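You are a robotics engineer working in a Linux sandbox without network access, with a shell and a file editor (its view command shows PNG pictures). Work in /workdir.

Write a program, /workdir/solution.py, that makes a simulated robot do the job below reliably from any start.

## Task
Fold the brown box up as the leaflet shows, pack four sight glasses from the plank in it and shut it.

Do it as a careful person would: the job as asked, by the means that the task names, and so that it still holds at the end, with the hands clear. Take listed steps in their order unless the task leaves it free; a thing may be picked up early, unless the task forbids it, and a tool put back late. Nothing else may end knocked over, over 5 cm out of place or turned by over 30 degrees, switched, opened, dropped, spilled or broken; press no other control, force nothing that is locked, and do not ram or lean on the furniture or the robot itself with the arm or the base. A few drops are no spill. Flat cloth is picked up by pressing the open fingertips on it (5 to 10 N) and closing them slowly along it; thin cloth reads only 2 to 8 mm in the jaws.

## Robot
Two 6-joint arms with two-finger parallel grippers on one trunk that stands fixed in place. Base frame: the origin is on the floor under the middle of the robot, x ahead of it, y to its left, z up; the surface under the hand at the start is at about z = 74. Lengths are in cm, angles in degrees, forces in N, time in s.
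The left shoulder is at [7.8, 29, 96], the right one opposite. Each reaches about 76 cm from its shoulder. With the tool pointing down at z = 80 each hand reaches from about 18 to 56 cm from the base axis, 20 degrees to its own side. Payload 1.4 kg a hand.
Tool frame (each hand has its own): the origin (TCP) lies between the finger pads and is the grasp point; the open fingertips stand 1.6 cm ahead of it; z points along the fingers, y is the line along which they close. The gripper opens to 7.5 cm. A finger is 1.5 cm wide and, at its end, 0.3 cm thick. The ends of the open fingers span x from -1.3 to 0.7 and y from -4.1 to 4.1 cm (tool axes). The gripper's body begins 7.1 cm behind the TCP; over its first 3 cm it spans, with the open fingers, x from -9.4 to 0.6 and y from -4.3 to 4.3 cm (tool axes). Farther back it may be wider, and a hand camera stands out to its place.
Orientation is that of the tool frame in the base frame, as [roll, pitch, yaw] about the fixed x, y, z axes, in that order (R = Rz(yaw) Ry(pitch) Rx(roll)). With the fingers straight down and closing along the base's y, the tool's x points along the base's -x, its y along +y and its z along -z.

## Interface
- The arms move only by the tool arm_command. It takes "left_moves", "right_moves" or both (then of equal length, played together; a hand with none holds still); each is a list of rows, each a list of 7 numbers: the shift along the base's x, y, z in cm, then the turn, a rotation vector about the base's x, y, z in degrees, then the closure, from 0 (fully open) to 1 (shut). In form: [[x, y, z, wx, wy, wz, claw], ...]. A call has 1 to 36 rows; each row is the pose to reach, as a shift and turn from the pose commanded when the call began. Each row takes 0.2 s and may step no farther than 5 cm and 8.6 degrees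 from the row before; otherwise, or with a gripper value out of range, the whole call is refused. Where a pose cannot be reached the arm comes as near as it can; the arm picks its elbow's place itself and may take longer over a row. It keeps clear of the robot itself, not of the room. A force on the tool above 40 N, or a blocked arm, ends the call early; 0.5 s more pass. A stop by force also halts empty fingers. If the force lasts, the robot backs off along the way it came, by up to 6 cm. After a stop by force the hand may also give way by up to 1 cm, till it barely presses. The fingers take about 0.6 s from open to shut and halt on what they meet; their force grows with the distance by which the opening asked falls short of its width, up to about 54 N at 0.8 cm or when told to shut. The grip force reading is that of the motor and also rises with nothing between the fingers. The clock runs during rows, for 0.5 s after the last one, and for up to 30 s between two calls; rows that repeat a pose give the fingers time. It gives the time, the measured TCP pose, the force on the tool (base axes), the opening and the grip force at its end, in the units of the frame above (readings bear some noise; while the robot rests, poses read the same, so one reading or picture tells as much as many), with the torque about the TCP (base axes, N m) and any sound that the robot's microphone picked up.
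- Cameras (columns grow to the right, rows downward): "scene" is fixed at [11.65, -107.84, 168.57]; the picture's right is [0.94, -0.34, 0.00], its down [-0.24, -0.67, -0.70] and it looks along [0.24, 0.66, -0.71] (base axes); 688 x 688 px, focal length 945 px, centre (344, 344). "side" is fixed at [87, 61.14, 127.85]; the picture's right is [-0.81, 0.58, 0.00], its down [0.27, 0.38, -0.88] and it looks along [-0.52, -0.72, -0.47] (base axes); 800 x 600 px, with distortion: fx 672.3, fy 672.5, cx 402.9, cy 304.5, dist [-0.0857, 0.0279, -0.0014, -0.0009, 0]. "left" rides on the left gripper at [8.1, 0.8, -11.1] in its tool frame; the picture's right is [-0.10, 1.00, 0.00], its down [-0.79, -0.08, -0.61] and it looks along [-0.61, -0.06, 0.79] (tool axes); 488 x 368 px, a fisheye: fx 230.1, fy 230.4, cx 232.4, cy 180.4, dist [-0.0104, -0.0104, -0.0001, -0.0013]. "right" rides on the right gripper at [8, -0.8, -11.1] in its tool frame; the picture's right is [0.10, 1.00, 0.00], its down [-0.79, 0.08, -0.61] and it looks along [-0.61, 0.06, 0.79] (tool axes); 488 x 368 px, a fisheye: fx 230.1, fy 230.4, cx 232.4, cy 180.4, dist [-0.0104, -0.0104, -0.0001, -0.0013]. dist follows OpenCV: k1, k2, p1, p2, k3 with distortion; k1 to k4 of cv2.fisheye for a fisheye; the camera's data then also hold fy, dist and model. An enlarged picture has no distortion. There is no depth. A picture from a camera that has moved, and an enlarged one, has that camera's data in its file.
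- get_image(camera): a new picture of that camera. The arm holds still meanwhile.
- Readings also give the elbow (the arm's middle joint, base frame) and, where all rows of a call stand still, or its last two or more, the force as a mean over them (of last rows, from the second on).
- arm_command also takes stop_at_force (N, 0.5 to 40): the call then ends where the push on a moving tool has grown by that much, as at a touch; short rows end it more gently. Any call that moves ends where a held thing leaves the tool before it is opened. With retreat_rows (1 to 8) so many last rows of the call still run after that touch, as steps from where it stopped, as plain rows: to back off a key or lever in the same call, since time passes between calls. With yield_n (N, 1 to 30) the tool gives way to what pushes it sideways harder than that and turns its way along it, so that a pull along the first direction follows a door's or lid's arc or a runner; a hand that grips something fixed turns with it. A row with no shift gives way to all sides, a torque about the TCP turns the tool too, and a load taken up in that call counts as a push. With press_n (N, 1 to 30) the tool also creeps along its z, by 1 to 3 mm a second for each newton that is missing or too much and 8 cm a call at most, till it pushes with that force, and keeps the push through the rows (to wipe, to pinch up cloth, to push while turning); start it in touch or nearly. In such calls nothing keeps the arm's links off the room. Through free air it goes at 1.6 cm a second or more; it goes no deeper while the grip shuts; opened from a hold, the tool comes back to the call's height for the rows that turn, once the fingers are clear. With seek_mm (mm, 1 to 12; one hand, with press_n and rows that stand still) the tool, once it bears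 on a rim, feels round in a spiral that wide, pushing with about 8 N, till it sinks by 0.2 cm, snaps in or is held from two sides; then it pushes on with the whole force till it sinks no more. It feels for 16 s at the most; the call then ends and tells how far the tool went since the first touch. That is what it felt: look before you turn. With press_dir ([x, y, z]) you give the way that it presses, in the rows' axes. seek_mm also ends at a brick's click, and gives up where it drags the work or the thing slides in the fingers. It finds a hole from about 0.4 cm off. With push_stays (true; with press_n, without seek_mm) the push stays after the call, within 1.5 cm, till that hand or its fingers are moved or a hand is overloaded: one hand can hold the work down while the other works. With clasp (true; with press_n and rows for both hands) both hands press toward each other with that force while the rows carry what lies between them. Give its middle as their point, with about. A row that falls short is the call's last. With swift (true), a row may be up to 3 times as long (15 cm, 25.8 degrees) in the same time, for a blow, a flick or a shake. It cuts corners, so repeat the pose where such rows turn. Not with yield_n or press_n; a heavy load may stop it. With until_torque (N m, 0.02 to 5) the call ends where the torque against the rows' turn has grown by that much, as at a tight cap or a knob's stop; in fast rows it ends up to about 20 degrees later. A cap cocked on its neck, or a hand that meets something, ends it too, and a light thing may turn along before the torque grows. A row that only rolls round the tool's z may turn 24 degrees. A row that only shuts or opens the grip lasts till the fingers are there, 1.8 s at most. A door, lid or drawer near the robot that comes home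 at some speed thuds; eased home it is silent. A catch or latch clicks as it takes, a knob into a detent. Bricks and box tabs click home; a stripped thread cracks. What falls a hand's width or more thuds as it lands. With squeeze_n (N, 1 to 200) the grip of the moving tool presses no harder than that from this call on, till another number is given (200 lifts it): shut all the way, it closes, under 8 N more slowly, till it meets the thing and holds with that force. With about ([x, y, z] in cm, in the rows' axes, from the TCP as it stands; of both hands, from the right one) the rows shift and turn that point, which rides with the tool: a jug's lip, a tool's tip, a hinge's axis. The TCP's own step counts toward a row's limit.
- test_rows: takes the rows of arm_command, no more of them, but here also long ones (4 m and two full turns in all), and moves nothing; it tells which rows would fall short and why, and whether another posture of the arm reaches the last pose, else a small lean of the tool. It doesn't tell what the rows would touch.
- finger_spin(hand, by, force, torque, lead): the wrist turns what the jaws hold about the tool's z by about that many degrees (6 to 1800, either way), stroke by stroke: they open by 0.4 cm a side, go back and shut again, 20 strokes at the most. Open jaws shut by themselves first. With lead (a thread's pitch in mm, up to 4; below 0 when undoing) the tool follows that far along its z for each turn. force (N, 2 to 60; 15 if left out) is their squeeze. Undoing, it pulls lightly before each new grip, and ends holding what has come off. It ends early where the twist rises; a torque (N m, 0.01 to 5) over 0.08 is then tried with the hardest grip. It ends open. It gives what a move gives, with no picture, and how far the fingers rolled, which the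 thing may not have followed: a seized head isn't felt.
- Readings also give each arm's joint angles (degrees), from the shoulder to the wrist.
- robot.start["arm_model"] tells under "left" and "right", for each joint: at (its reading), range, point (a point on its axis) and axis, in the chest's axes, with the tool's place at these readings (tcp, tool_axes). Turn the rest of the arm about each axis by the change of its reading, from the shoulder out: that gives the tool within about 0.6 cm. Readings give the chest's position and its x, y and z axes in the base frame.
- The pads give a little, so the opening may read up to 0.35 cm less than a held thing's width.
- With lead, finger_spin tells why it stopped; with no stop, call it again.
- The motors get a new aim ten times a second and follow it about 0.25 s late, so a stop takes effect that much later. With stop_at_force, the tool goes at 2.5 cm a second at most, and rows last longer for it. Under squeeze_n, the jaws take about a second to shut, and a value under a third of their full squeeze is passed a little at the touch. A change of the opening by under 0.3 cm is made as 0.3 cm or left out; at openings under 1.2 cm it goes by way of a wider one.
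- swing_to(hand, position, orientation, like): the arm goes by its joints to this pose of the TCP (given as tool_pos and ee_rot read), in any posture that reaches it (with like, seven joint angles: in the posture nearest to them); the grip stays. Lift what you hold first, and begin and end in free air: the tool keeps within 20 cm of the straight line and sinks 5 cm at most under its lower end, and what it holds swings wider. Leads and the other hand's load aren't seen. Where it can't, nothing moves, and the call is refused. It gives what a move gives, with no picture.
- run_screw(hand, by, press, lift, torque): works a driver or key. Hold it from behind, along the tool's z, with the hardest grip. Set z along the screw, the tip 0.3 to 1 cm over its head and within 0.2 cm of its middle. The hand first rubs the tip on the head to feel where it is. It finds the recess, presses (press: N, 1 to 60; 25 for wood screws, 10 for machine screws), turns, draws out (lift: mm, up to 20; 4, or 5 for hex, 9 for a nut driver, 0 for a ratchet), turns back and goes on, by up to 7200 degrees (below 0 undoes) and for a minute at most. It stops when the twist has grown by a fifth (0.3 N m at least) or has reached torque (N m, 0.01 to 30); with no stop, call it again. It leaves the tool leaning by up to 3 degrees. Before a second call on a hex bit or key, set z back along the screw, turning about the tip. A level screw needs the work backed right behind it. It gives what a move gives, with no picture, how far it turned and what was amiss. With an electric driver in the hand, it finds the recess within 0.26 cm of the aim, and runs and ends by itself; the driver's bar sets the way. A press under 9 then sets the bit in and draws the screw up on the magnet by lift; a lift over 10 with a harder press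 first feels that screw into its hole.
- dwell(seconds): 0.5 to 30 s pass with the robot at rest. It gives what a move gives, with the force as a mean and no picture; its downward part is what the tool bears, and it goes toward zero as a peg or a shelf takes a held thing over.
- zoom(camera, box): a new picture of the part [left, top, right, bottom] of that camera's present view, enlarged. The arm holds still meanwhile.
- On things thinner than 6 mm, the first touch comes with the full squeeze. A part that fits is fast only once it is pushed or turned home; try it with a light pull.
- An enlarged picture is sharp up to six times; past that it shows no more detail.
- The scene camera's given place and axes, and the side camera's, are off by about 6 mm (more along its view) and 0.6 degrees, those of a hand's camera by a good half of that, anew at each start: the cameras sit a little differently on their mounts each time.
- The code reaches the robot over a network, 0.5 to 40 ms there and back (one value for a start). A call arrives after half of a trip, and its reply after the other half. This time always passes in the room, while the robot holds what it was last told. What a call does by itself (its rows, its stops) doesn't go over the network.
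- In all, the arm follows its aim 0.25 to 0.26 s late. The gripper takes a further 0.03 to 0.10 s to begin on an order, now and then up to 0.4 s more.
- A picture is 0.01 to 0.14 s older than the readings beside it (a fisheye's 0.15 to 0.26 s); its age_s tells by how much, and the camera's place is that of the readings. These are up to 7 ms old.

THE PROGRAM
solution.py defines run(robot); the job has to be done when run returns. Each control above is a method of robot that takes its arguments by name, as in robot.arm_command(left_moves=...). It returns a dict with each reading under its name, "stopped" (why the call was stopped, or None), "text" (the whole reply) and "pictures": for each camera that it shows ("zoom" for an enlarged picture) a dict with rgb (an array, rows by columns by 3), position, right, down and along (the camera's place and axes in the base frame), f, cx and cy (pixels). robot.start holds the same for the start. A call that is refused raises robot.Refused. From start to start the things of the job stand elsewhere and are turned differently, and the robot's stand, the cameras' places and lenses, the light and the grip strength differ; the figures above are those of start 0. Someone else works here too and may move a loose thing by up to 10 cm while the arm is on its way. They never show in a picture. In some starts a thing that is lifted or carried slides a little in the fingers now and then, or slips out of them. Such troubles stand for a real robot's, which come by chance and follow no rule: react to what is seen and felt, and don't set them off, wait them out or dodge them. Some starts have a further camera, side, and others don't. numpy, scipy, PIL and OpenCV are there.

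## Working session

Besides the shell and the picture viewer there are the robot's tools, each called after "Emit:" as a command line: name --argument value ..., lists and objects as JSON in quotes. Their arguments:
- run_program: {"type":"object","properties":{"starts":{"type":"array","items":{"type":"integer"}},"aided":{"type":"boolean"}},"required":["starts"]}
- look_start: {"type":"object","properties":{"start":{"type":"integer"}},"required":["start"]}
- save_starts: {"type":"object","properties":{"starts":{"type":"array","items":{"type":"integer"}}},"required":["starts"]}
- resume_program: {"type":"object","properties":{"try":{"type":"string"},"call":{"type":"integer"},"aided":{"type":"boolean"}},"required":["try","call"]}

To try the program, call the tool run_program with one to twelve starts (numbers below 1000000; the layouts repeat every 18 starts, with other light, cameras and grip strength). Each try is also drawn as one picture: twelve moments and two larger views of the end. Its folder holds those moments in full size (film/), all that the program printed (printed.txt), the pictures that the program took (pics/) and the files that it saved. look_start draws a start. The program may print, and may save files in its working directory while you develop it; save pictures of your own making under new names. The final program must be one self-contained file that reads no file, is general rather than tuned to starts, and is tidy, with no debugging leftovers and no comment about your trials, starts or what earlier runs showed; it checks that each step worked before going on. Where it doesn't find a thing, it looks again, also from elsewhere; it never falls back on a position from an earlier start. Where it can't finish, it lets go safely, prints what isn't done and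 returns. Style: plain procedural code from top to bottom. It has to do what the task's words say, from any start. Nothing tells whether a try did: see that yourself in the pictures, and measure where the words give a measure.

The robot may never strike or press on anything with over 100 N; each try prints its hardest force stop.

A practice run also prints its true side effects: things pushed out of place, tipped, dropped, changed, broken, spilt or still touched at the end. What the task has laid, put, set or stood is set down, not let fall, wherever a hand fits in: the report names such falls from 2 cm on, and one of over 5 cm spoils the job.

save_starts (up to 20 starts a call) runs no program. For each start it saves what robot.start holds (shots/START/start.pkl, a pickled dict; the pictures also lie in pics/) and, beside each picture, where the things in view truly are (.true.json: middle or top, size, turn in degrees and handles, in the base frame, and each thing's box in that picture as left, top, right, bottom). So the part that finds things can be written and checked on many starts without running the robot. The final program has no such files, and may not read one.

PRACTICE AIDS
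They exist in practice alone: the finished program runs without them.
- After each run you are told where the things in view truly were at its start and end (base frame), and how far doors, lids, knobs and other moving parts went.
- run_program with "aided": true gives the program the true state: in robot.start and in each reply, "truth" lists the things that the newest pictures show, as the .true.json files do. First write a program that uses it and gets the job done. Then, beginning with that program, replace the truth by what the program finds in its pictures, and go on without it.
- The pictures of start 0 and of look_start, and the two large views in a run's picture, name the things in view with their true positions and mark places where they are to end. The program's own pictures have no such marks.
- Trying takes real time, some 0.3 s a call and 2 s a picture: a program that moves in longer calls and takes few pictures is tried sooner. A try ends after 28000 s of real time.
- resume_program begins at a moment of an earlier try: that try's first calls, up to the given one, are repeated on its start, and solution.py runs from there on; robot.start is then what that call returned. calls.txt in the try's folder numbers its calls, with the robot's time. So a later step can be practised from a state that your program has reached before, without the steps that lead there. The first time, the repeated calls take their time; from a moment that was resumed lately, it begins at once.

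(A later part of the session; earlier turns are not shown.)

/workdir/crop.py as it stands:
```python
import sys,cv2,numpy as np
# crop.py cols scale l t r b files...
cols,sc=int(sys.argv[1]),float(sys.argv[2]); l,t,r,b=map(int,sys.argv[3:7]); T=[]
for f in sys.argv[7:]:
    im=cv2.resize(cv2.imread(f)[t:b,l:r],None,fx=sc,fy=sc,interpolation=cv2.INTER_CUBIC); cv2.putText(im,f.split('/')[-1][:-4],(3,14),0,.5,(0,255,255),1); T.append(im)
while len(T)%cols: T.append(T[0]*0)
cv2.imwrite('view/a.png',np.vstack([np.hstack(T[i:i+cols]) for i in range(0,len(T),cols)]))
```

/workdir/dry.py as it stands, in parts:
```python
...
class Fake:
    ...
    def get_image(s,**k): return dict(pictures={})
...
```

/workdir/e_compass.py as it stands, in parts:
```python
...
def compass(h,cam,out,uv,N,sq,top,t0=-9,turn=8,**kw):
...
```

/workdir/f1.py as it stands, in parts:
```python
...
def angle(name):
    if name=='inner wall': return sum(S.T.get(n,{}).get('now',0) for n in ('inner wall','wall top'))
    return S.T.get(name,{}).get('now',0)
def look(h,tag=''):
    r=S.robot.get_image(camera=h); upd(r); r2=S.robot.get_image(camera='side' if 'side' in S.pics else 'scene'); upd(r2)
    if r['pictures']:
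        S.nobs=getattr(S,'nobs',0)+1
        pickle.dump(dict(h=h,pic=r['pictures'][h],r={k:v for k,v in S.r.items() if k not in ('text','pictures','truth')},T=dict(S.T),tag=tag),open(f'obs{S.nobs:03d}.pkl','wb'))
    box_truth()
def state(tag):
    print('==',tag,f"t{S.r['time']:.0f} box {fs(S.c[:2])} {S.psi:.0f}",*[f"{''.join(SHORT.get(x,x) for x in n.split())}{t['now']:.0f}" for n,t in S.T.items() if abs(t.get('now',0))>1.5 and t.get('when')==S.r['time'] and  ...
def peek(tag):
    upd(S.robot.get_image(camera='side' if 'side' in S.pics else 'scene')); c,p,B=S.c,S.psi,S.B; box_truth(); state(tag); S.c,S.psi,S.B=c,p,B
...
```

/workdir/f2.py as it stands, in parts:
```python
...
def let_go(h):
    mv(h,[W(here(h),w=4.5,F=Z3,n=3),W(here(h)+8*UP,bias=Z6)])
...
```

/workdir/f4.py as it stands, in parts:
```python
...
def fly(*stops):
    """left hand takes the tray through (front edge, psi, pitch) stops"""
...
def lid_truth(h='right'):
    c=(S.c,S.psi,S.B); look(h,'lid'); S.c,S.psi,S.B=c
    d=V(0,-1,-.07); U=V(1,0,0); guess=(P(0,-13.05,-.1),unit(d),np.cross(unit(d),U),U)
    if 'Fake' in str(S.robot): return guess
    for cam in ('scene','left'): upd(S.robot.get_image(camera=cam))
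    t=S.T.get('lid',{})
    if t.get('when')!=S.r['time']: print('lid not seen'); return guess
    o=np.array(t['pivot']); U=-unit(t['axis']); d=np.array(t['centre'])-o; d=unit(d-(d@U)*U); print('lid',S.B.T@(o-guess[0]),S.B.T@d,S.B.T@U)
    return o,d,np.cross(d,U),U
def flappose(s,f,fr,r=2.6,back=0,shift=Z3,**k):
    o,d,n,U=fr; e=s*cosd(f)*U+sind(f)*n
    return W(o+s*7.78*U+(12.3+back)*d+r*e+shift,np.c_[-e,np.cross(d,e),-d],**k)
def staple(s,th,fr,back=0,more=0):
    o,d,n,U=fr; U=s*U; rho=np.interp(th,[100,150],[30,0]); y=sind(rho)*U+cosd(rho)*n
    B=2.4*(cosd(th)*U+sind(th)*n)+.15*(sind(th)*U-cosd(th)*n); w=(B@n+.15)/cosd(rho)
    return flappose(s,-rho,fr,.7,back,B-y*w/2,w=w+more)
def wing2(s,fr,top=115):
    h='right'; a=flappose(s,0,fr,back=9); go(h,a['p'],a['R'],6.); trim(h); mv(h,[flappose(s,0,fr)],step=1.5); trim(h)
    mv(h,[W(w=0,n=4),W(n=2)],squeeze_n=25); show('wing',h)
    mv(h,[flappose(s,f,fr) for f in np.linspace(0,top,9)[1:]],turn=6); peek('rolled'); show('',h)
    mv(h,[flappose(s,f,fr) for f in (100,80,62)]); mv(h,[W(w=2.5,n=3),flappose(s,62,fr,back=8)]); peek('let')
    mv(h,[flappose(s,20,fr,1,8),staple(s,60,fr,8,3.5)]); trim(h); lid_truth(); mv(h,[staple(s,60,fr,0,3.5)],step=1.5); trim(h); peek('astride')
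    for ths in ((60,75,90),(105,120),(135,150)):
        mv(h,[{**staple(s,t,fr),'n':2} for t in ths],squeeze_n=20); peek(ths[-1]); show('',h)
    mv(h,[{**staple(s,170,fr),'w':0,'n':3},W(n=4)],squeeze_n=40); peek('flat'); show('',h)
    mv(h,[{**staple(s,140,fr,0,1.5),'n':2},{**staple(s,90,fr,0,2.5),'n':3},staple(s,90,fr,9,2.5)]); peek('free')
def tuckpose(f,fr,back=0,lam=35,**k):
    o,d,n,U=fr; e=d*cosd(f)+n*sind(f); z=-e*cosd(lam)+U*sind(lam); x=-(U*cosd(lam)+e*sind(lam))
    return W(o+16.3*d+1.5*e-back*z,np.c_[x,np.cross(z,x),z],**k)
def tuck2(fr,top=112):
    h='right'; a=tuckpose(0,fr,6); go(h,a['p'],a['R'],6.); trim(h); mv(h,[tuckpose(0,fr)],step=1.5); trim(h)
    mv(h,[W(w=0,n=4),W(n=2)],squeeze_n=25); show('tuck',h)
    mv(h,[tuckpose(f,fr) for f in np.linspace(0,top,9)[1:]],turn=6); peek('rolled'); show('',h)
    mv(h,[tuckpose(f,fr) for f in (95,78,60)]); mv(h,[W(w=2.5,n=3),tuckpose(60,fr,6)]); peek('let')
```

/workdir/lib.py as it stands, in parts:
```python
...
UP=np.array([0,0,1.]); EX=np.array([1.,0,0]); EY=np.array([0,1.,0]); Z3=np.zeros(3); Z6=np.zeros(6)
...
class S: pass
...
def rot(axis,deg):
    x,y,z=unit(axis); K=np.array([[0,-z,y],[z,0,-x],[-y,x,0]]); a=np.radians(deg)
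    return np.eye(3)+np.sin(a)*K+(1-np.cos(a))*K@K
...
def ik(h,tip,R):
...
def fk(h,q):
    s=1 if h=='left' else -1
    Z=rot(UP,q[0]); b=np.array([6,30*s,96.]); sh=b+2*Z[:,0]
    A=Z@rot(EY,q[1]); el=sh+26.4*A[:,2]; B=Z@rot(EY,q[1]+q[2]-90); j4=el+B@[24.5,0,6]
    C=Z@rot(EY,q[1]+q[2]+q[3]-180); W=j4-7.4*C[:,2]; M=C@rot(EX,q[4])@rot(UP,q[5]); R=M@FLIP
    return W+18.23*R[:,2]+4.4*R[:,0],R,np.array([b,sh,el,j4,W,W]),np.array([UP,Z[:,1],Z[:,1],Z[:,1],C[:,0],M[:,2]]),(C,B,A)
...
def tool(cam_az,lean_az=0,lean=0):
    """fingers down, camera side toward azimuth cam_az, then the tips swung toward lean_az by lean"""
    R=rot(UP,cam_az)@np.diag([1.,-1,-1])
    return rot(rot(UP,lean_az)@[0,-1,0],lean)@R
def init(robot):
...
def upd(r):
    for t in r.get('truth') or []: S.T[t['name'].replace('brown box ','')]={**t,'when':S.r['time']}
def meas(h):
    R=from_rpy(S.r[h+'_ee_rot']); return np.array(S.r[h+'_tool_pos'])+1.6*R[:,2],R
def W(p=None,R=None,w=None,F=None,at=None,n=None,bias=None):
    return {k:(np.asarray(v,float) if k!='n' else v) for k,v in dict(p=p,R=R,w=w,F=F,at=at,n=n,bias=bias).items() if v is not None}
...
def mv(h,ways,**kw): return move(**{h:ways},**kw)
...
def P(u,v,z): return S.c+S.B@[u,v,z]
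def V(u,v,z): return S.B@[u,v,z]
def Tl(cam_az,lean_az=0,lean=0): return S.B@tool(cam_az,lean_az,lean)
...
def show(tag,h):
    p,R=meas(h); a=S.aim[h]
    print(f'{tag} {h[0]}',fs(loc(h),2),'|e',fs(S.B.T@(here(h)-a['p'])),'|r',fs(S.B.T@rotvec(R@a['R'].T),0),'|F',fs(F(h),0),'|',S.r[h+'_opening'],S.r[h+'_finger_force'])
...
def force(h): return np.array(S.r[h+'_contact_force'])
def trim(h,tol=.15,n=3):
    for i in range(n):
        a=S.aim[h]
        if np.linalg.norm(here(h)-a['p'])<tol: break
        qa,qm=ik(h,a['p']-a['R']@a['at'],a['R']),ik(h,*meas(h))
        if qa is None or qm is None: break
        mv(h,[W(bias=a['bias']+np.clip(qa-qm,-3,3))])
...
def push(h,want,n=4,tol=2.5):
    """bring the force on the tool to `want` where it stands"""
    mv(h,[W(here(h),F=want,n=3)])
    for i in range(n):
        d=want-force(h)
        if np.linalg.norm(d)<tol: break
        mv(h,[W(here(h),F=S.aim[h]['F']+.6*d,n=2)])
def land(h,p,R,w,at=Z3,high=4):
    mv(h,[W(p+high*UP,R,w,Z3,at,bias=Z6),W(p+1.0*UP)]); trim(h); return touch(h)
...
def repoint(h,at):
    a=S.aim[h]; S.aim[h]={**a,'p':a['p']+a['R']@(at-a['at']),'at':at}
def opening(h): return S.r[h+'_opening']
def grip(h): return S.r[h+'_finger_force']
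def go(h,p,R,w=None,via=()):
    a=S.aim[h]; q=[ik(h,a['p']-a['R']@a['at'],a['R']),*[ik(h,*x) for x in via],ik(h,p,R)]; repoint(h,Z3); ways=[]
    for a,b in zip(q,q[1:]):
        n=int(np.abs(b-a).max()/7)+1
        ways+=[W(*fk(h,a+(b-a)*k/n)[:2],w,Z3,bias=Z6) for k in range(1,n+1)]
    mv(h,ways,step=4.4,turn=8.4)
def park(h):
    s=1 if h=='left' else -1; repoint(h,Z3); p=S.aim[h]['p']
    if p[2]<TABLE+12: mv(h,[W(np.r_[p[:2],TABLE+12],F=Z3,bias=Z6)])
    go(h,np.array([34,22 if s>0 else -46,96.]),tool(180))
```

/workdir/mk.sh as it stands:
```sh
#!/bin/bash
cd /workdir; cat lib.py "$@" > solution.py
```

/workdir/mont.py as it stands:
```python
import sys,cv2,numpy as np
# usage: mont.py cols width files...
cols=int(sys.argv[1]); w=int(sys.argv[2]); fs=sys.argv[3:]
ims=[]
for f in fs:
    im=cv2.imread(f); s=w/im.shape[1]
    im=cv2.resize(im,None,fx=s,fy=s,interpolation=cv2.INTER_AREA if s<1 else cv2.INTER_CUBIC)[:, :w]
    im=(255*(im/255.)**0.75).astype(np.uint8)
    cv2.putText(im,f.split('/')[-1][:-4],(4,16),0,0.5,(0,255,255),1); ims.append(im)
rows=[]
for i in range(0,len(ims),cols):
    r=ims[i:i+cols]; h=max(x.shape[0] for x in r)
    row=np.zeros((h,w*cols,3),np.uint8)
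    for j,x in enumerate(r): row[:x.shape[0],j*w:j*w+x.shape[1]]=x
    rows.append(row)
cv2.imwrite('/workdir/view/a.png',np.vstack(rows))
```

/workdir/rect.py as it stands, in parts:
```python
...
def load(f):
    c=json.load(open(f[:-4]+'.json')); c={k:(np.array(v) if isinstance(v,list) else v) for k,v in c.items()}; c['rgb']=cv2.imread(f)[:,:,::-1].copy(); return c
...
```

Emit:
resume_program --try "062_start15" --call 528 --aided true

```text
start 15: the program ran to its end; ended at 584 s after 57 calls; force stops 0; side effects: sg box front is still touched; sg box inner is still touched; picture: runs/065_start15/film.png
truly, at the start (base frame, cm): brown box middle [43.7, -16.9, 74.1], turned -174.0 degrees; sight glass middle [48.5, 8.7, 75.8], turned 80.0 degrees; brown box inside top [43.7, -17.1, 74.3], turned -174.0 degrees; sight glass middle [32.5, 8.7, 75.8], turned 0.0 degrees; sight glass middle [56.5, 8.7, 75.8], turned 120.0 degrees; sight glass middle [40.5, 8.7, 75.8], turned 40.0 degrees; plank middle [44.5, 8.7, 74.4], turned -90.0 degrees; brown box right side middle [33.4, -18.0, 74.1], turned to 0.0 degrees (shut 90.0, open 0.0); brown box right front ear middle [32.3, -7.0, 74.1], turned to -0.0 degrees (shut 90.0, open 0.0); brown box inner wall middle [42.1, -1.3, 74.1], turned to 0.0 degrees (shut 90.0, open 0.0); brown box wall top middle [42.3, -3.7, 74.1], turned to -0.0 degrees (shut 90.0, open 0.0); brown box front wall middle [42.6, -6.2, 74.1], turned to -0.0 degrees (shut 90.0, open 0.0); brown box right back ear middle [34.5, -28.7, 74.1], turned to 0.0 degrees (shut 90.0, open 0.0); brown box back wall middle [44.8, -27.7, 74.1], turned to -0.0 degrees (shut 90.0, open 0.0); brown box left front ear middle [52.8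, -4.9, 74.1], turned to -0.0 degrees (shut 90.0, open 0.0); duster middle [64.8, 21.9, 76.0], its own corners [[53.0, 22.4, 74.1], [65.1, 27.8, 74.1], [76.0, 13.9, 76.5], [72.8, 23.3, 75.8]], 21% lying open
truly, at the end (base frame, cm): brown box middle [39.0, 3.4, 87.3], turned 134.0 degrees; sight glass middle [48.5, 8.7, 75.8], turned 80.0 degrees; brown box inside top [39.0, 3.4, 87.5], turned 134.0 degrees; sight glass middle [32.5, 8.7, 75.8], turned 0.0 degrees; sight glass middle [56.5, 8.7, 75.8], turned 120.0 degrees; sight glass middle [40.5, 8.7, 75.8], turned 40.0 degrees; brown box inner wall middle [44.7, 8.8, 84.4], turned to 99.4 degrees (shut 90.0, open 0.0); brown box front wall middle [45.0, 9.1, 83.9], turned to 89.5 degrees (shut 90.0, open 0.0); brown box wall top middle [45.7, 9.9, 85.9], turned to 81.2 degrees (shut 90.0, open 0.0); brown box right front ear middle [41.0, 12.9, 84.0], turned to 89.5 degrees (shut 90.0, open 0.0); plank middle [44.5, 8.7, 74.4], turned -90.0 degrees; brown box right side middle [34.1, 10.2, 88.8], turned to 88.8 degrees (shut 90.0, open 0.0); brown box lid flap middle [20.2, -14.3, 104.3], turned to 0.0 degrees (shut 90.0, open 0.0); brown box left side middle [45.6, -1.5, 89.3], turned to 88.8 degrees (shut 90.0, open 0.0); brown box left lid wing middle [32.6, -15.4, 99.5], turned to -1.3 degrees (shut 90.0, open 0.0); brown box right back ear middle [30.8, 3.7, 93.8], turned to 85.6 degrees (shut 90.0, open 0.0)
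truly, parts that move: brown box right side turns from 90 (shut) to 0 (open) degrees: 0 at the start, 0 to 88.9 on the way, 88.8 at the end; brown box right front ear turns from 90 (shut) to 0 (open) degrees: -0 at the start, -0 to 90 on the way, 89.5 at the end; brown box inner wall turns from 90 (shut) to 0 (open) degrees: 0 at the start, 0 to 99.4 on the way, 99.4 at the end; brown box wall top turns from 90 (shut) to 0 (open) degrees: -0 at the start, -0 to 84 on the way, 81.2 at the end; brown box front wall turns from 90 (shut) to 0 (open) degrees: -0 at the start, -0 to 90.6 on the way, 89.5 at the end; brown box right back ear turns from 90 (shut) to 0 (open) degrees: 0 at the start, 0 to 85.7 on the way, 85.6 at the end; brown box back wall turns from 90 (shut) to 0 (open) degrees: -0 at the start, -0 to 0.1 on the way, 0.1 at the end; brown box left front ear turns from 90 (shut) to 0 (open) degrees: -0 at the start, -0 to 90 on the way, 89.5 at the end
hold l 0.05 8.20 1.53 |e 0.0 -0.1 -0.1 |r 0 -0 0 |F 1 -0 2 | 0.86 42.6
lid not seen
wing r 10.46 -25.36 -1.10 |e 0.1 -0.0 -0.1 |r -0 1 -0 |F 2 -0 1 | 0.22 26.8
STOP 18 (righ  the held thing lef == rolled t559 box 39.0 3.4 -46 WT81 L-2 tilt 36
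 r 6.65 -25.25 0.75 |e -0.0 0.2 -0.6 |r -2 2 1 |F 1 -0 1 | 0.0 41.0
== let t564 box 39.0 3.4 -46 WT81 tilt 36
lid not seen
== astride t573 box 39.0 3.4 -45 WT81 L-2 tilt 36
== 90 t576 box 39.0 3.4 -45 WT81 tilt 36
 r 7.82 -25.37 0.01 |e 0.0 0.0 0.2 |r 1 -1 -0 |F 1 -1 1 | 3.0 0.1
== 120 t578 box 39.0 3.4 -45 WT81 tilt 36
 r 6.97 -25.27 0.08 |e -0.0 0.1 0.3 |r 0 1 -0 |F 0 0 -1 | 2.41 0.0
== 150 t579 box 39.0 3.4 -45 WT81 tilt 36
 r 6.58 -25.25 -0.07 |e 0.1 0.1 0.3 |r 1 0 -0 |F 1 1 0 | 1.42 0.2
== flat t581 box 39.0 3.4 -46 WT81 FLw-3 L-3 tilt 36
 r 6.48 -25.23 -0.63 |e 0.3 0.1 0.1 |r 0 0 -1 |F 1 0 2 | 0.22 43.4
== free t584 box 39.0 3.4 -46 WT81 tilt 36
```

```bash
cd /workdir; python3 - <<'E'
s=open('f4.py').read()
a=s.index("    t=S.T.get('lid',{})\n"); b=s.index("def flappose")
s=s[:a]+'''    upd(S.robot.get_image(camera='side'))
    from scipy.optimize import least_squares
    seen={n:t for n,t in S.T.items() if n in ('lid','lid flap','left lid wing','right lid wing','back wall','brown box') and t['when']>=S.r['time']-.01}
    def fr(x): M=Rot.from_rotvec(x[3:]).as_matrix()@np.c_[guess[3],guess[1],guess[2]]; return guess[0]+x[:3],M[:,1],M[:,2],M[:,0]
    def res(x):
        o,d,n,U=fr(x); r=[x[:3]*.05,x[3:]*.5]
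        for k,t in seen.items():
            if k=='lid': r+=[o-t['pivot'],15*np.cross(U,t['axis']),o+8.15*d-t['centre']]
            if k=='lid flap': r+=[o+16.3*d-t['pivot'],15*np.cross(U,t['axis'])]
            if 'wing' in k: r+=[np.cross(o+(7.78 if 'left' in k else -7.78)*U-t['pivot'],d),15*np.cross(d,t['axis'])]
            if k=='brown box': r+=[.5*(o-13.05*d+n-t['centre'])]
        return np.concatenate(r)
    x=least_squares(res,np.zeros(6)).x; o,d,n,U=fr(x); print('lid',list(seen),S.B.T@(o+16.3*d-guess[0]-16.3*guess[1]),S.B.T@np.degrees(x[3:]))
    return o,d,n,U
'''+s[b:]
s=s.replace("trim(h); lid_truth(); mv","trim(h); fr=lid_truth(); mv")
open('f4.py','w').write(s)
E
grep -n "get_image" runs/065_start15/calls.txt | tail -22 | head -12; sed -n 575,612p runs/065_start15/calls.txt | tr '\n' ';'
```

```text
522:522 511.9 s get_image
524:524 513.6 s get_image
526:526 515.7 s get_image
528:528 516.6 s get_image
529:529 516.7 s get_image
530:530 516.7 s get_image
546:546 541.9 s get_image
547:547 541.9 s get_image
548:548 542.0 s get_image
549:549 542.0 s get_image
560:560 559.4 s get_image
563:563 563.8 s get_image
575 572.6 s get_image;576 576.2 s arm_command;577 576.2 s get_image;578 577.6 s arm_command;579 577.6 s get_image;580 579.4 s arm_command;581 579.4 s get_image;582 581.4 s arm_command;583 581.4 s get_image;584 583.9 s arm_command;585 583.9 s get_image;
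```

```bash
cd /workdir; cat >> f4.py <<'E'
def setair(*x): S.B=rot(UP,x[3])@rot(EX,-x[4]); S.c=np.array(x[:3])-S.B@[0,8.8,0]; S.psi,S.pitch=x[3:]
S.quiet=('right front ear','left front ear','inner wall','front wall','wall top','left side','right side','left back ear','right back ear')
E
cat > e1.py <<'E'
def run(robot):
    init(robot); S.aim['left']['w']=0.; setair(44,8,82,-43,37)
    fr=lid_truth(); wing2(1,fr)
E
./mk.sh f1.py f2.py f3.py f4.py e1.py
```

```text
(no output)
```

Emit:
resume_program --try "065_start15" --call 545 --aided true

```text
start 15: the program ran to its end; ended at 579 s after 39 calls; force stops 0; side effects: sg box front is still touched; sg box inner is still touched; picture: runs/066_start15/film.png
truly, at the start (base frame, cm): brown box middle [43.7, -16.9, 74.1], turned -174.0 degrees; sight glass middle [48.5, 8.7, 75.8], turned 80.0 degrees; brown box inside top [43.7, -17.1, 74.3], turned -174.0 degrees; sight glass middle [32.5, 8.7, 75.8], turned 0.0 degrees; sight glass middle [56.5, 8.7, 75.8], turned 120.0 degrees; sight glass middle [40.5, 8.7, 75.8], turned 40.0 degrees; plank middle [44.5, 8.7, 74.4], turned -90.0 degrees; brown box right side middle [33.4, -18.0, 74.1], turned to 0.0 degrees (shut 90.0, open 0.0); brown box right front ear middle [32.3, -7.0, 74.1], turned to -0.0 degrees (shut 90.0, open 0.0); brown box inner wall middle [42.1, -1.3, 74.1], turned to 0.0 degrees (shut 90.0, open 0.0); brown box wall top middle [42.3, -3.7, 74.1], turned to -0.0 degrees (shut 90.0, open 0.0); brown box front wall middle [42.6, -6.2, 74.1], turned to -0.0 degrees (shut 90.0, open 0.0); brown box right back ear middle [34.5, -28.7, 74.1], turned to 0.0 degrees (shut 90.0, open 0.0); brown box back wall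 middle [44.8, -27.7, 74.1], turned to -0.0 degrees (shut 90.0, open 0.0); brown box left front ear middle [52.8, -4.9, 74.1], turned to -0.0 degrees (shut 90.0, open 0.0); duster middle [64.8, 21.9, 76.0], its own corners [[53.0, 22.4, 74.1], [65.1, 27.8, 74.1], [76.0, 13.9, 76.5], [72.8, 23.3, 75.8]], 21% lying open
truly, at the end (base frame, cm): brown box middle [39.0, 3.4, 87.3], turned 134.0 degrees; sight glass middle [48.5, 8.7, 75.8], turned 80.0 degrees; brown box inside top [39.0, 3.3, 87.5], turned 134.0 degrees; sight glass middle [32.5, 8.7, 75.8], turned 0.0 degrees; sight glass middle [56.5, 8.7, 75.8], turned 120.0 degrees; sight glass middle [40.5, 8.7, 75.8], turned 40.0 degrees; brown box inner wall middle [44.7, 8.7, 84.4], turned to 99.8 degrees (shut 90.0, open 0.0); brown box front wall middle [45.0, 9.0, 84.0], turned to 89.6 degrees (shut 90.0, open 0.0); brown box wall top middle [45.7, 9.8, 85.9], turned to 80.8 degrees (shut 90.0, open 0.0); brown box right front ear middle [41.0, 12.8, 84.0], turned to 89.5 degrees (shut 90.0, open 0.0); plank middle [44.5, 8.7, 74.4], turned -90.0 degrees; brown box right side middle [34.2, 10.2, 88.8], turned to 88.8 degrees (shut 90.0, open 0.0); brown box lid flap middle [20.4, -13.8, 105.2], turned to 0.0 degrees (shut 90.0, open 0.0); brown box left side middle [45.6, -1.6, 89.3], turned to 88.8 degrees (shut 90.0, open 0.0); brown box left lid wing middle [32.7, -14.2, 101.1], turned to 54.4 degrees (shut 90.0, open 0.0); brown box right back ear middle [30.8, 3.8, 93.9], turned to 85.6 degrees (shut 90.0, open 0.0)
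truly, parts that move: brown box right side turns from 90 (shut) to 0 (open) degrees: 0 at the start, 0 to 88.9 on the way, 88.8 at the end; brown box right front ear turns from 90 (shut) to 0 (open) degrees: -0 at the start, -0 to 90 on the way, 89.5 at the end; brown box inner wall turns from 90 (shut) to 0 (open) degrees: 0 at the start, 0 to 99.8 on the way, 99.8 at the end; brown box wall top turns from 90 (shut) to 0 (open) degrees: -0 at the start, -0 to 84 on the way, 80.8 at the end; brown box front wall turns from 90 (shut) to 0 (open) degrees: -0 at the start, -0 to 90.6 on the way, 89.6 at the end; brown box right back ear turns from 90 (shut) to 0 (open) degrees: 0 at the start, 0 to 85.7 on the way, 85.6 at the end; brown box back wall turns from 90 (shut) to 0 (open) degrees: -0 at the start, -0 to 0.1 on the way, 0.1 at the end; brown box left front ear turns from 90 (shut) to 0 (open) degrees: -0 at the start, -0 to 90 on the way, 89.5 at the end
lid ['brown box', 'lid flap'] [-0.93  0.37 -0.14] [-2.78  0.3  -1.32]
wing r 9.71 -25.16 -1.23 |e 0.2 0.0 0.1 |r 0 0 -0 |F -1 1 -0 | 0.23 27.3
== rolled t558 box 39.0 3.1 -45 FLw109 L3 tilt 35
 r 5.56 -25.13 1.86 |e -0.3 0.0 0.8 |r -0 2 0 |F 0 -0 2 | 0.23 27.2
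== let t562 box 39.0 3.0 -45 FLw54 tilt 35
lid ['brown box', 'lid flap', 'left lid wing', 'lid'] [-1.36  0.19 -0.62] [-0.49  0.27 -2.15]
== astride t569 box 39.1 3.3 -45 FLw54 tilt 35
== 90 t572 box 39.1 3.4 -46 FLw54 tilt 35
 r 6.91 -25.26 -0.89 |e 0.3 0.2 -0.0 |r 0 0 -1 |F 2 -2 1 | 2.98 0.2
== 120 t574 box 39.0 3.6 -47 FLw56 tilt 35
 r 6.43 -25.24 -0.62 |e 0.6 0.2 0.2 |r 0 2 -1 |F 1 -0 -1 | 2.58 1.1
== 150 t575 box 38.9 3.7 -48 FLw60 tilt 35
 r 5.99 -25.12 -0.60 |e 0.7 0.3 0.5 |r 0 1 -1 |F 1 0 -2 | 1.49 0.3
== flat t577 box 38.9 3.7 -48 FLw59 tilt 35
 r 5.81 -25.11 -1.10 |e 0.9 0.3 0.3 |r 0 0 -2 |F 2 -0 2 | 0.0 35.8
== free t579 box 39.0 3.4 -46 FLw54 tilt 36
```

```bash
cd /workdir; ls runs/066_start15/pics/*.png | tr '\n' ' '; python3 mont.py 3 520 $(ls runs/066_start15/pics/*right.png) $(ls runs/066_start15/pics/*scene.png | tail -1) $(ls runs/066_start15/pics/*side.png | tail -6 | head -1)  $(ls runs/066_start15/pics/*side.png | tail -2 | head -1) $(ls runs/066_start15/pics/*left.png | tail -1)
```

```text
runs/066_start15/pics/603_scene.png runs/066_start15/pics/604_side.png runs/066_start15/pics/605_right.png runs/066_start15/pics/606_side.png runs/066_start15/pics/607_scene.png runs/066_start15/pics/608_left.png runs/066_start15/pics/609_side.png runs/066_start15/pics/618_side.png runs/066_start15/pics/621_side.png runs/066_start15/pics/624_right.png runs/066_start15/pics/625_side.png runs/066_start15/pics/626_scene.png runs/066_start15/pics/627_left.png runs/066_start15/pics/628_side.png runs/066_start15/pics/631_side.png runs/066_start15/pics/633_side.png runs/066_start15/pics/635_side.png runs/066_start15/pics/637_side.png runs/066_start15/pics/639_side.png runs/066_start15/pics/641_side.png 
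```

View /workdir/view/a.png

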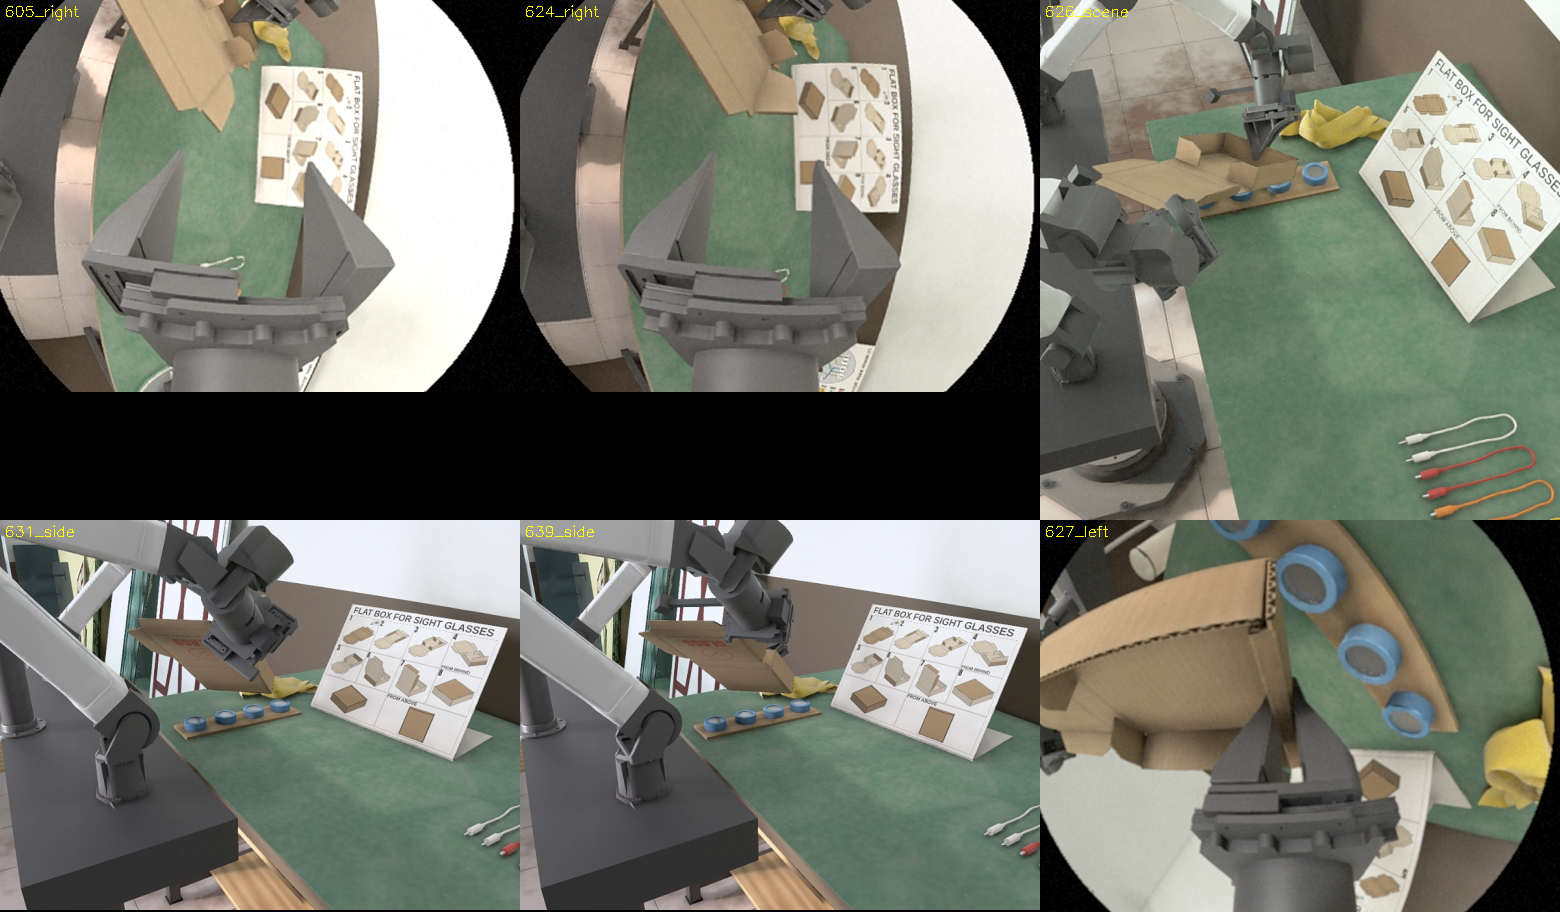

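```bash
cd /workdir
python3 - <<'E'
s=open('f4.py').read()
a=s.index("    mv(h,[flappose(s,20,fr,1,8)"); b=s.index("def tuckpose")
s=s[:a]+s[b:]
a=s.index("def staple"); b=s.index("def wing2"); s=s[:a]+s[b:]
s=s.replace("r=2.6,back=0","r=2.2,back=0").replace("top=115","top=120")
s+='''def view_lid(s):
    fr=(P(0,-13.05,0),V(0,-1,0),V(0,0,1),V(1,0,0)); a=flappose(s,-30,fr,0,12,4*fr[2]); go('right',a['p'],a['R'],7.5); return lid_truth()
def flatten(s,N=16):
    h='right'; cam=270; out=90-90*s; d=4.2; v=-22; side=-np.sign(Tl(cam)[:,1]@V(s,0,0)); o=V(s,0,0)
    def inner(w): return np.array([0,side*w/2,0])
    def more(): return S.aim[h]['F']+.7*(N-force(h)[2])*UP
    go(h,P(s*7.5,v,9),Tl(cam,out,15),7.5); land(h,P(s*(7.78-d),v,.3),Tl(cam,out,17),7.5,at=inner(7.5),high=5); push(h,N*UP); txt=''
    for w,t in ((6.2,18),(5.3,22),(4.4,26),(3.5,27),(2.7,22),(2.2,12),(2.2,7)):
        mv(h,[W(R=Tl(cam,out,t),w=w,F=more(),at=inner(w),n=3)],squeeze_n=30); peek(w); txt+=f' {opening(h)}/{grip(h):.0f}/{force(h)[2]:.0f}'
        if S.r['stopped']: break
    print(txt); show('',h)
    mv(h,[W(R=Tl(cam,out,25),w=3.5,at=inner(3.5),F=8*UP,n=2),W(w=7.5,at=inner(7.5),n=4),W(S.aim[h]['p']+7*UP,F=Z3)],squeeze_n=200); repoint(h,Z3); look(h,'wing'); state('flattened')
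'''
open('f4.py','w').write(s)
E
cat > e1.py <<'E'
def run(robot):
    init(robot); S.aim['left']['w']=0.; setair(44,8,82,-43,37)
    wing2(-1,view_lid(-1))
    go('right',np.array([22,-45,108.]),tool(120,30,45)); fly([42,4,82.5,5,40])
    fr=(P(0,-13.05,0),V(0,-1,0),V(0,0,1),V(1,0,0)); a=tuckpose(25,fr,9); go('right',a['p'],a['R'],7.5); tuck2(lid_truth())
    mv('right',[W(S.aim['right']['p']+[-12,-6,0])]); go('right',np.array([20,-55,100.]),tool(150)); fly([39,-5,82,-5,15],[39,-5,74.3,-5,2],[39,-5,74,-5,0]); let_go('left'); park('left')
    if 'Fake' in str(robot): S.T['brown box'].update(centre=[38.2,-13.8,74],yaw=175)
    look('right'); state('down'); flatten(1); flatten(-1)
E
./mk.sh f1.py f2.py f3.py f4.py e1.py; python3 - <<'E'
import pickle
d=pickle.load(open('/workdir/runs/066_start15/resume.pkl','rb')); L=pickle.load(open('/workdir/runs/066_start15/log2.pkl','rb')); d.update(L[-1][1]); pickle.dump(d,open('/workdir/runs/900_x/resume.pkl','wb'))
E
python3 dry.py 900; tail -2 runs/066_start15/calls.txt
```

```text
900
   UNREACH right 24 25 -15.3 run:445 go:223
   UNREACH right 0 9 -13.1 run:446 go:223
583 579.4 s arm_command
584 579.4 s get_image
```

```bash
cd /workdir; python3 - <<'E'
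s=open('e1.py').read()
s=s.replace("go('right',np.array([22,-45,108.]),tool(120,30,45));","fr=(P(0,-13.05,0),V(0,-1,0),V(0,0,1),V(1,0,0)); mv('right',[flappose(-1,62,fr,back=11.5)]); q=ik('right',*meas('right')); q[0]=-50; go('right',*fk('right',q)[:2]); print(q,S.aim['right']['p']);")
s=s.replace("mv('right',[W(S.aim['right']['p']+[-12,-6,0])]); go('right',np.array([20,-55,100.]),tool(150));","go('right',*fk('right',[-70,-20,110,60,0,0])[:2]);")
open('e1.py','w').write(s)
E
./mk.sh f1.py f2.py f3.py f4.py e1.py; python3 dry.py 900; python3 -c "
exec(open('lib.py').read())
for j in (100,80,60,40,20,0,-20,-50): print(j,fk('right',[j,-26,108,70,-48,-19])[0])
print(fk('right',[-70,-20,110,60,0,0])[0])"
```

```text
900
100 [ 14.95  -8.24 108.88]
80 [ 21.85 -12.61 108.88]
60 [ 26.84 -19.08 108.88]
40 [ 29.32 -26.86 108.88]
20 [ 28.99 -35.03 108.88]
0 [ 25.88 -42.59 108.88]
-20 [ 20.38 -48.63 108.88]
-50 [  9.14 -53.32 108.88]
[ 15.06 -54.88 102.41]
```

Emit:
resume_program --try "066_start15" --call 584 --aided true

```text
start 15: the program ran to its end; ended at 716 s after 121 calls; force stops 0; side effects: none; picture: runs/067_start15/film.png
truly, at the start (base frame, cm): brown box middle [43.7, -16.9, 74.1], turned -174.0 degrees; sight glass middle [48.5, 8.7, 75.8], turned 80.0 degrees; brown box inside top [43.7, -17.1, 74.3], turned -174.0 degrees; sight glass middle [32.5, 8.7, 75.8], turned 0.0 degrees; sight glass middle [56.5, 8.7, 75.8], turned 120.0 degrees; sight glass middle [40.5, 8.7, 75.8], turned 40.0 degrees; plank middle [44.5, 8.7, 74.4], turned -90.0 degrees; brown box right side middle [33.4, -18.0, 74.1], turned to 0.0 degrees (shut 90.0, open 0.0); brown box right front ear middle [32.3, -7.0, 74.1], turned to -0.0 degrees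 (shut 90.0, open 0.0); brown box inner wall middle [42.1, -1.3, 74.1], turned to 0.0 degrees (shut 90.0, open 0.0); brown box wall top middle [42.3, -3.7, 74.1], turned to -0.0 degrees (shut 90.0, open 0.0); brown box front wall middle [42.6, -6.2, 74.1], turned to -0.0 degrees (shut 90.0, open 0.0); brown box right back ear middle [34.5, -28.7, 74.1], turned to 0.0 degrees (shut 90.0, open 0.0); brown box back wall middle [44.8, -27.7, 74.1], turned to -0.0 degrees (shut 90.0, open 0.0); brown box left front ear middle [52.8, -4.9, 74.1], turned to -0.0 degrees (shut 90.0, open 0.0); duster middle [64.8, 21.9, 76.0], its own corners [[53.0, 22.4, 74.1], [65.1, 27.8, 74.1], [76.0, 13.9, 76.5], [72.8, 23.3, 75.8]], 21% lying open
truly, at the end (base frame, cm): brown box middle [39.0, -13.4, 74.2], turned 171.0 degrees; sight glass middle [48.5, 8.7, 75.8], turned 80.0 degrees; brown box inside top [39.0, -13.6, 74.3], turned 171.0 degrees; sight glass middle [32.5, 8.7, 75.8], turned 0.0 degrees; sight glass middle [56.5, 8.7, 75.8], turned 120.0 degrees; sight glass middle [40.5, 8.7, 75.8], turned 40.0 degrees; brown box right lid wing middle [27.0, -33.1, 75.6], turned to 58.2 degrees (shut 90.0, open 0.0); brown box lid middle [35.5, -34.2, 74.1], turned to 0.1 degrees (shut 90.0, open 0.0); brown box lid flap middle [34.0, -43.2, 75.5], turned to 54.4 degrees (shut 90.0, open 0.0); brown box right back ear middle [31.9, -20.8, 76.4], turned to 85.5 degrees (shut 90.0, open 0.0); brown box back wall middle [37.2, -24.1, 74.2], turned to -0.1 degrees (shut 90.0, open 0.0); brown box left lid wing middle [43.9, -35.9, 75.6], turned to 58.4 degrees (shut 90.0, open 0.0); brown box left back ear middle [43.3, -23.0, 76.4], turned to 80.0 degrees (shut 90.0, open 0.0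); brown box right side middle [30.9, -12.0, 76.3], turned to 88.7 degrees (shut 90.0, open 0.0); brown box left side middle [47.1, -14.7, 76.3], turned to 88.7 degrees (shut 90.0, open 0.0); plank middle [44.5, 8.7, 74.4], turned -90.0 degrees
truly, parts that move: brown box right side turns from 90 (shut) to 0 (open) degrees: 0 at the start, 0 to 88.9 on the way, 88.7 at the end; brown box right front ear turns from 90 (shut) to 0 (open) degrees: -0 at the start, -0 to 90 on the way, 89.5 at the end; brown box inner wall turns from 90 (shut) to 0 (open) degrees: 0 at the start, 0 to 100.6 on the way, 99.8 at the end; brown box wall top turns from 90 (shut) to 0 (open) degrees: -0 at the start, -0 to 81.3 on the way, 79.1 at the end; brown box front wall turns from 90 (shut) to 0 (open) degrees: -0 at the start, -0 to 90.6 on the way, 89.4 at the end; brown box right back ear turns from 90 (shut) to 0 (open) degrees: 0 at the start, 0 to 85.6 on the way, 85.5 at the end; brown box back wall turns from 90 (shut) to 0 (open) degrees: -0 at the start, -3.4 to -0 on the way, -0.1 at the end; brown box left front ear turns from 90 (shut) to 0 (open) degrees: -0 at the start, -0 to 89.5 on the way, 89.5 at the end
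lid ['brown box', 'lid flap'] [-2.08  0.28 -0.2 ] [-2.89  0.4  -3.22]
wing r -11.75 -24.52 -1.24 |e 0.1 -0.0 0.1 |r -0 0 -0 |F -2 0 1 | 0.24 26.3
== rolled t606 box 38.4 3.1 -46 NLw117 tilt 36
 r -8.54 -25.50 0.71 |e -0.0 -0.8 0.1 |r 0 -3 2 |F 0 1 2 | 0.24 26.9
== let t611 box 38.7 3.1 -46 NLw58 tilt 36
[-50.   -37.31 106.43  75.18 -38.51 -14.61] [  8.47 -49.25 110.69]
lid ['brown box', 'lid flap'] [-1.47  0.43 -1.14] [-1.41 -0.36 -2.96]
tuck r -1.62 -30.33 -2.48 |e -0.1 0.1 -0.0 |r -1 -1 0 |F -3 1 1 | 0.24 27.2
== rolled t644 box 42.2 -2.0 2 Lt110 FLw54 L3 NLw58 tilt 35
 r -1.97 -27.46 -1.03 |e -0.5 0.9 -0.1 |r 1 2 -0 |F -1 -3 0 | 0.29 27.8
== let t648 box 42.3 -2.4 2 Lt55 NLw58 tilt 37
== down t662 box 38.0 -13.5 -8 Lt55 NLw58
== 6.2 t681 box 37.9 -13.4 -9 Lt55 FLw62 NLw58
== 5.3 t682 box 37.9 -13.4 -9 Lt55 FLw77 NLw58
== 4.4 t684 box 37.8 -13.4 -9 Lt55 FLw92 NLw58
== 3.5 t685 box 37.6 -13.1 -11 Lt55 FLw95 NLw58
== 2.7 t686 box 37.4 -13.1 -11 Lt54 FLw106 NLw58
== 2.2 t688 box 37.4 -13.1 -11 Lt54 FLw106 NLw58
== 2.2 t689 box 37.4 -13.1 -11 Lt54 FLw101 NLw58
 6.17/0/14 5.26/0/11 4.38/0/8 3.52/0/12 2.6/0/10 2.26/2/17 2.3/5/19
 r 3.47 -21.51 -0.34 |e 0.5 0.3 -0.2 |r 1 -1 0 |F 2 0 19 | 2.3 5.1
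== flattened t691 box 37.4 -13.0 -11 Lt54 FLw59 NLw58
== 6.2 t704 box 37.3 -13.0 -11 Lt54 FLw58 NLw60
== 5.3 t705 box 37.3 -13.0 -11 Lt54 FLw58 NLw77
== 4.4 t706 box 37.3 -13.0 -11 Lt54 FLw58 NLw84
== 3.5 t708 box 37.3 -13.0 -11 Lt54 FLw58 NLw82
== 2.7 t709 box 37.3 -13.0 -11 Lt54 FLw58 NLw72
STOP 3 (right the held thing left == 2.2 t712 box 38.3 -13.1 -11 Lt54 FLw58 NLw78
== 2.2 t713 box 38.3 -13.1 -11 Lt54 FLw58 NLw72
 6.22/0/16 5.22/0/16 4.31/0/15 3.62/5/12 2.81/5/9 2.16/0/20 2.18/0/26
 r -6.23 -21.75 0.01 |e -2.3 0.2 -0.1 |r 4 8 -2 |F -1 2 26 | 2.18 0.1
== flattened t716 box 39.0 -13.4 -9 Lt54 FLw58 NLw58
```

```bash
cd /workdir; ls runs/067_start15/pics/*.png | tail -22 | xargs -n1 basename | tr '\n' ' '; F=($(ls runs/067_start15/pics/*side.png | tail -16)); python3 crop.py 4 2.4 330 330 490 500 ${F[0]} ${F[2]} ${F[4]} ${F[6]} ${F[8]} ${F[10]} ${F[11]} ${F[13]}
```

```text
689_side.png 692_side.png 702_right.png 703_side.png 721_side.png 723_side.png 725_side.png 727_side.png 729_side.png 731_side.png 733_side.png 735_right.png 736_side.png 752_side.png 754_side.png 756_side.png 758_side.png 760_side.png 763_side.png 765_side.png 767_right.png 768_side.png 
```

View /workdir/view/a.png

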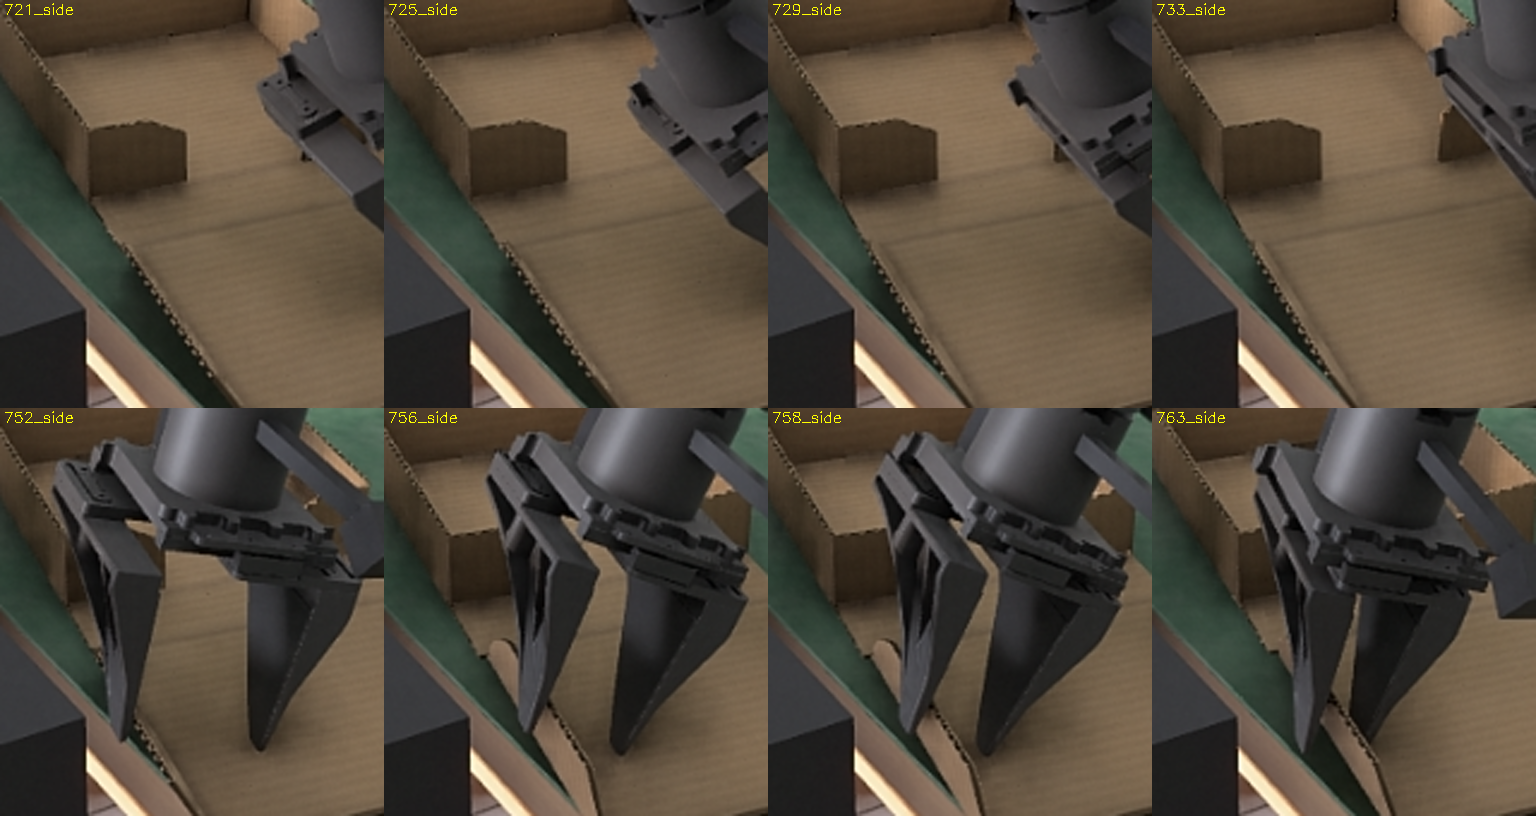

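```bash
cd /workdir; python3 - <<'E'
s=open('f4.py').read()
s=s[:s.index("def flatten")]
s+='''def flatten(s,N=21):
    h='right'; cam=270; out=90-90*s; d=4.0; v=-22; side=-np.sign(Tl(cam)[:,1]@V(s,0,0)); o=V(s,0,0)
    def inner(w): return np.array([0,side*w/2,0])
    def more(): return S.aim[h]['F']+.7*(N-force(h)[2])*UP
    go(h,P(s*7.5,v,9),Tl(cam,out,10),7.5); land(h,P(s*(7.78-d),v,.3),Tl(cam,out,10),7.5,at=inner(7.5),high=5); push(h,N*UP); txt=''
    for w,t in ((6.3,12),(5.7,22),(5.1,31),(4.4,38),(3.6,40),(2.8,38),(2.2,32),(2.0,18),(2.0,6)):
        mv(h,[W(R=Tl(cam,out,t),w=w,F=more(),at=inner(w),n=2)],squeeze_n=30); upd(S.robot.get_image(camera='side')); txt+=f' {angle("left lid wing" if s>0 else "right lid wing"):.0f}:{opening(h)}/{grip(h):.0f}/{force(h)[2]:.0f}'
        if S.r['stopped']: break
    print(txt); show('',h)
    mv(h,[W(R=Tl(cam,out,30),w=3.,at=inner(3.),F=8*UP,n=2),W(w=7.5,at=inner(7.5),n=4),W(S.aim[h]['p']+7*UP,F=Z3)],squeeze_n=200); repoint(h,Z3); look(h,'wing'); state('flattened')
'''
open('f4.py','w').write(s)
E
cat > e1.py <<'E'
def run(robot):
    init(robot); look('right'); flatten(-1); flatten(1)
E
./mk.sh f1.py f2.py f3.py f4.py e1.py; tail -1 runs/067_start15/calls.txt
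```

```text
705 715.8 s get_image
```

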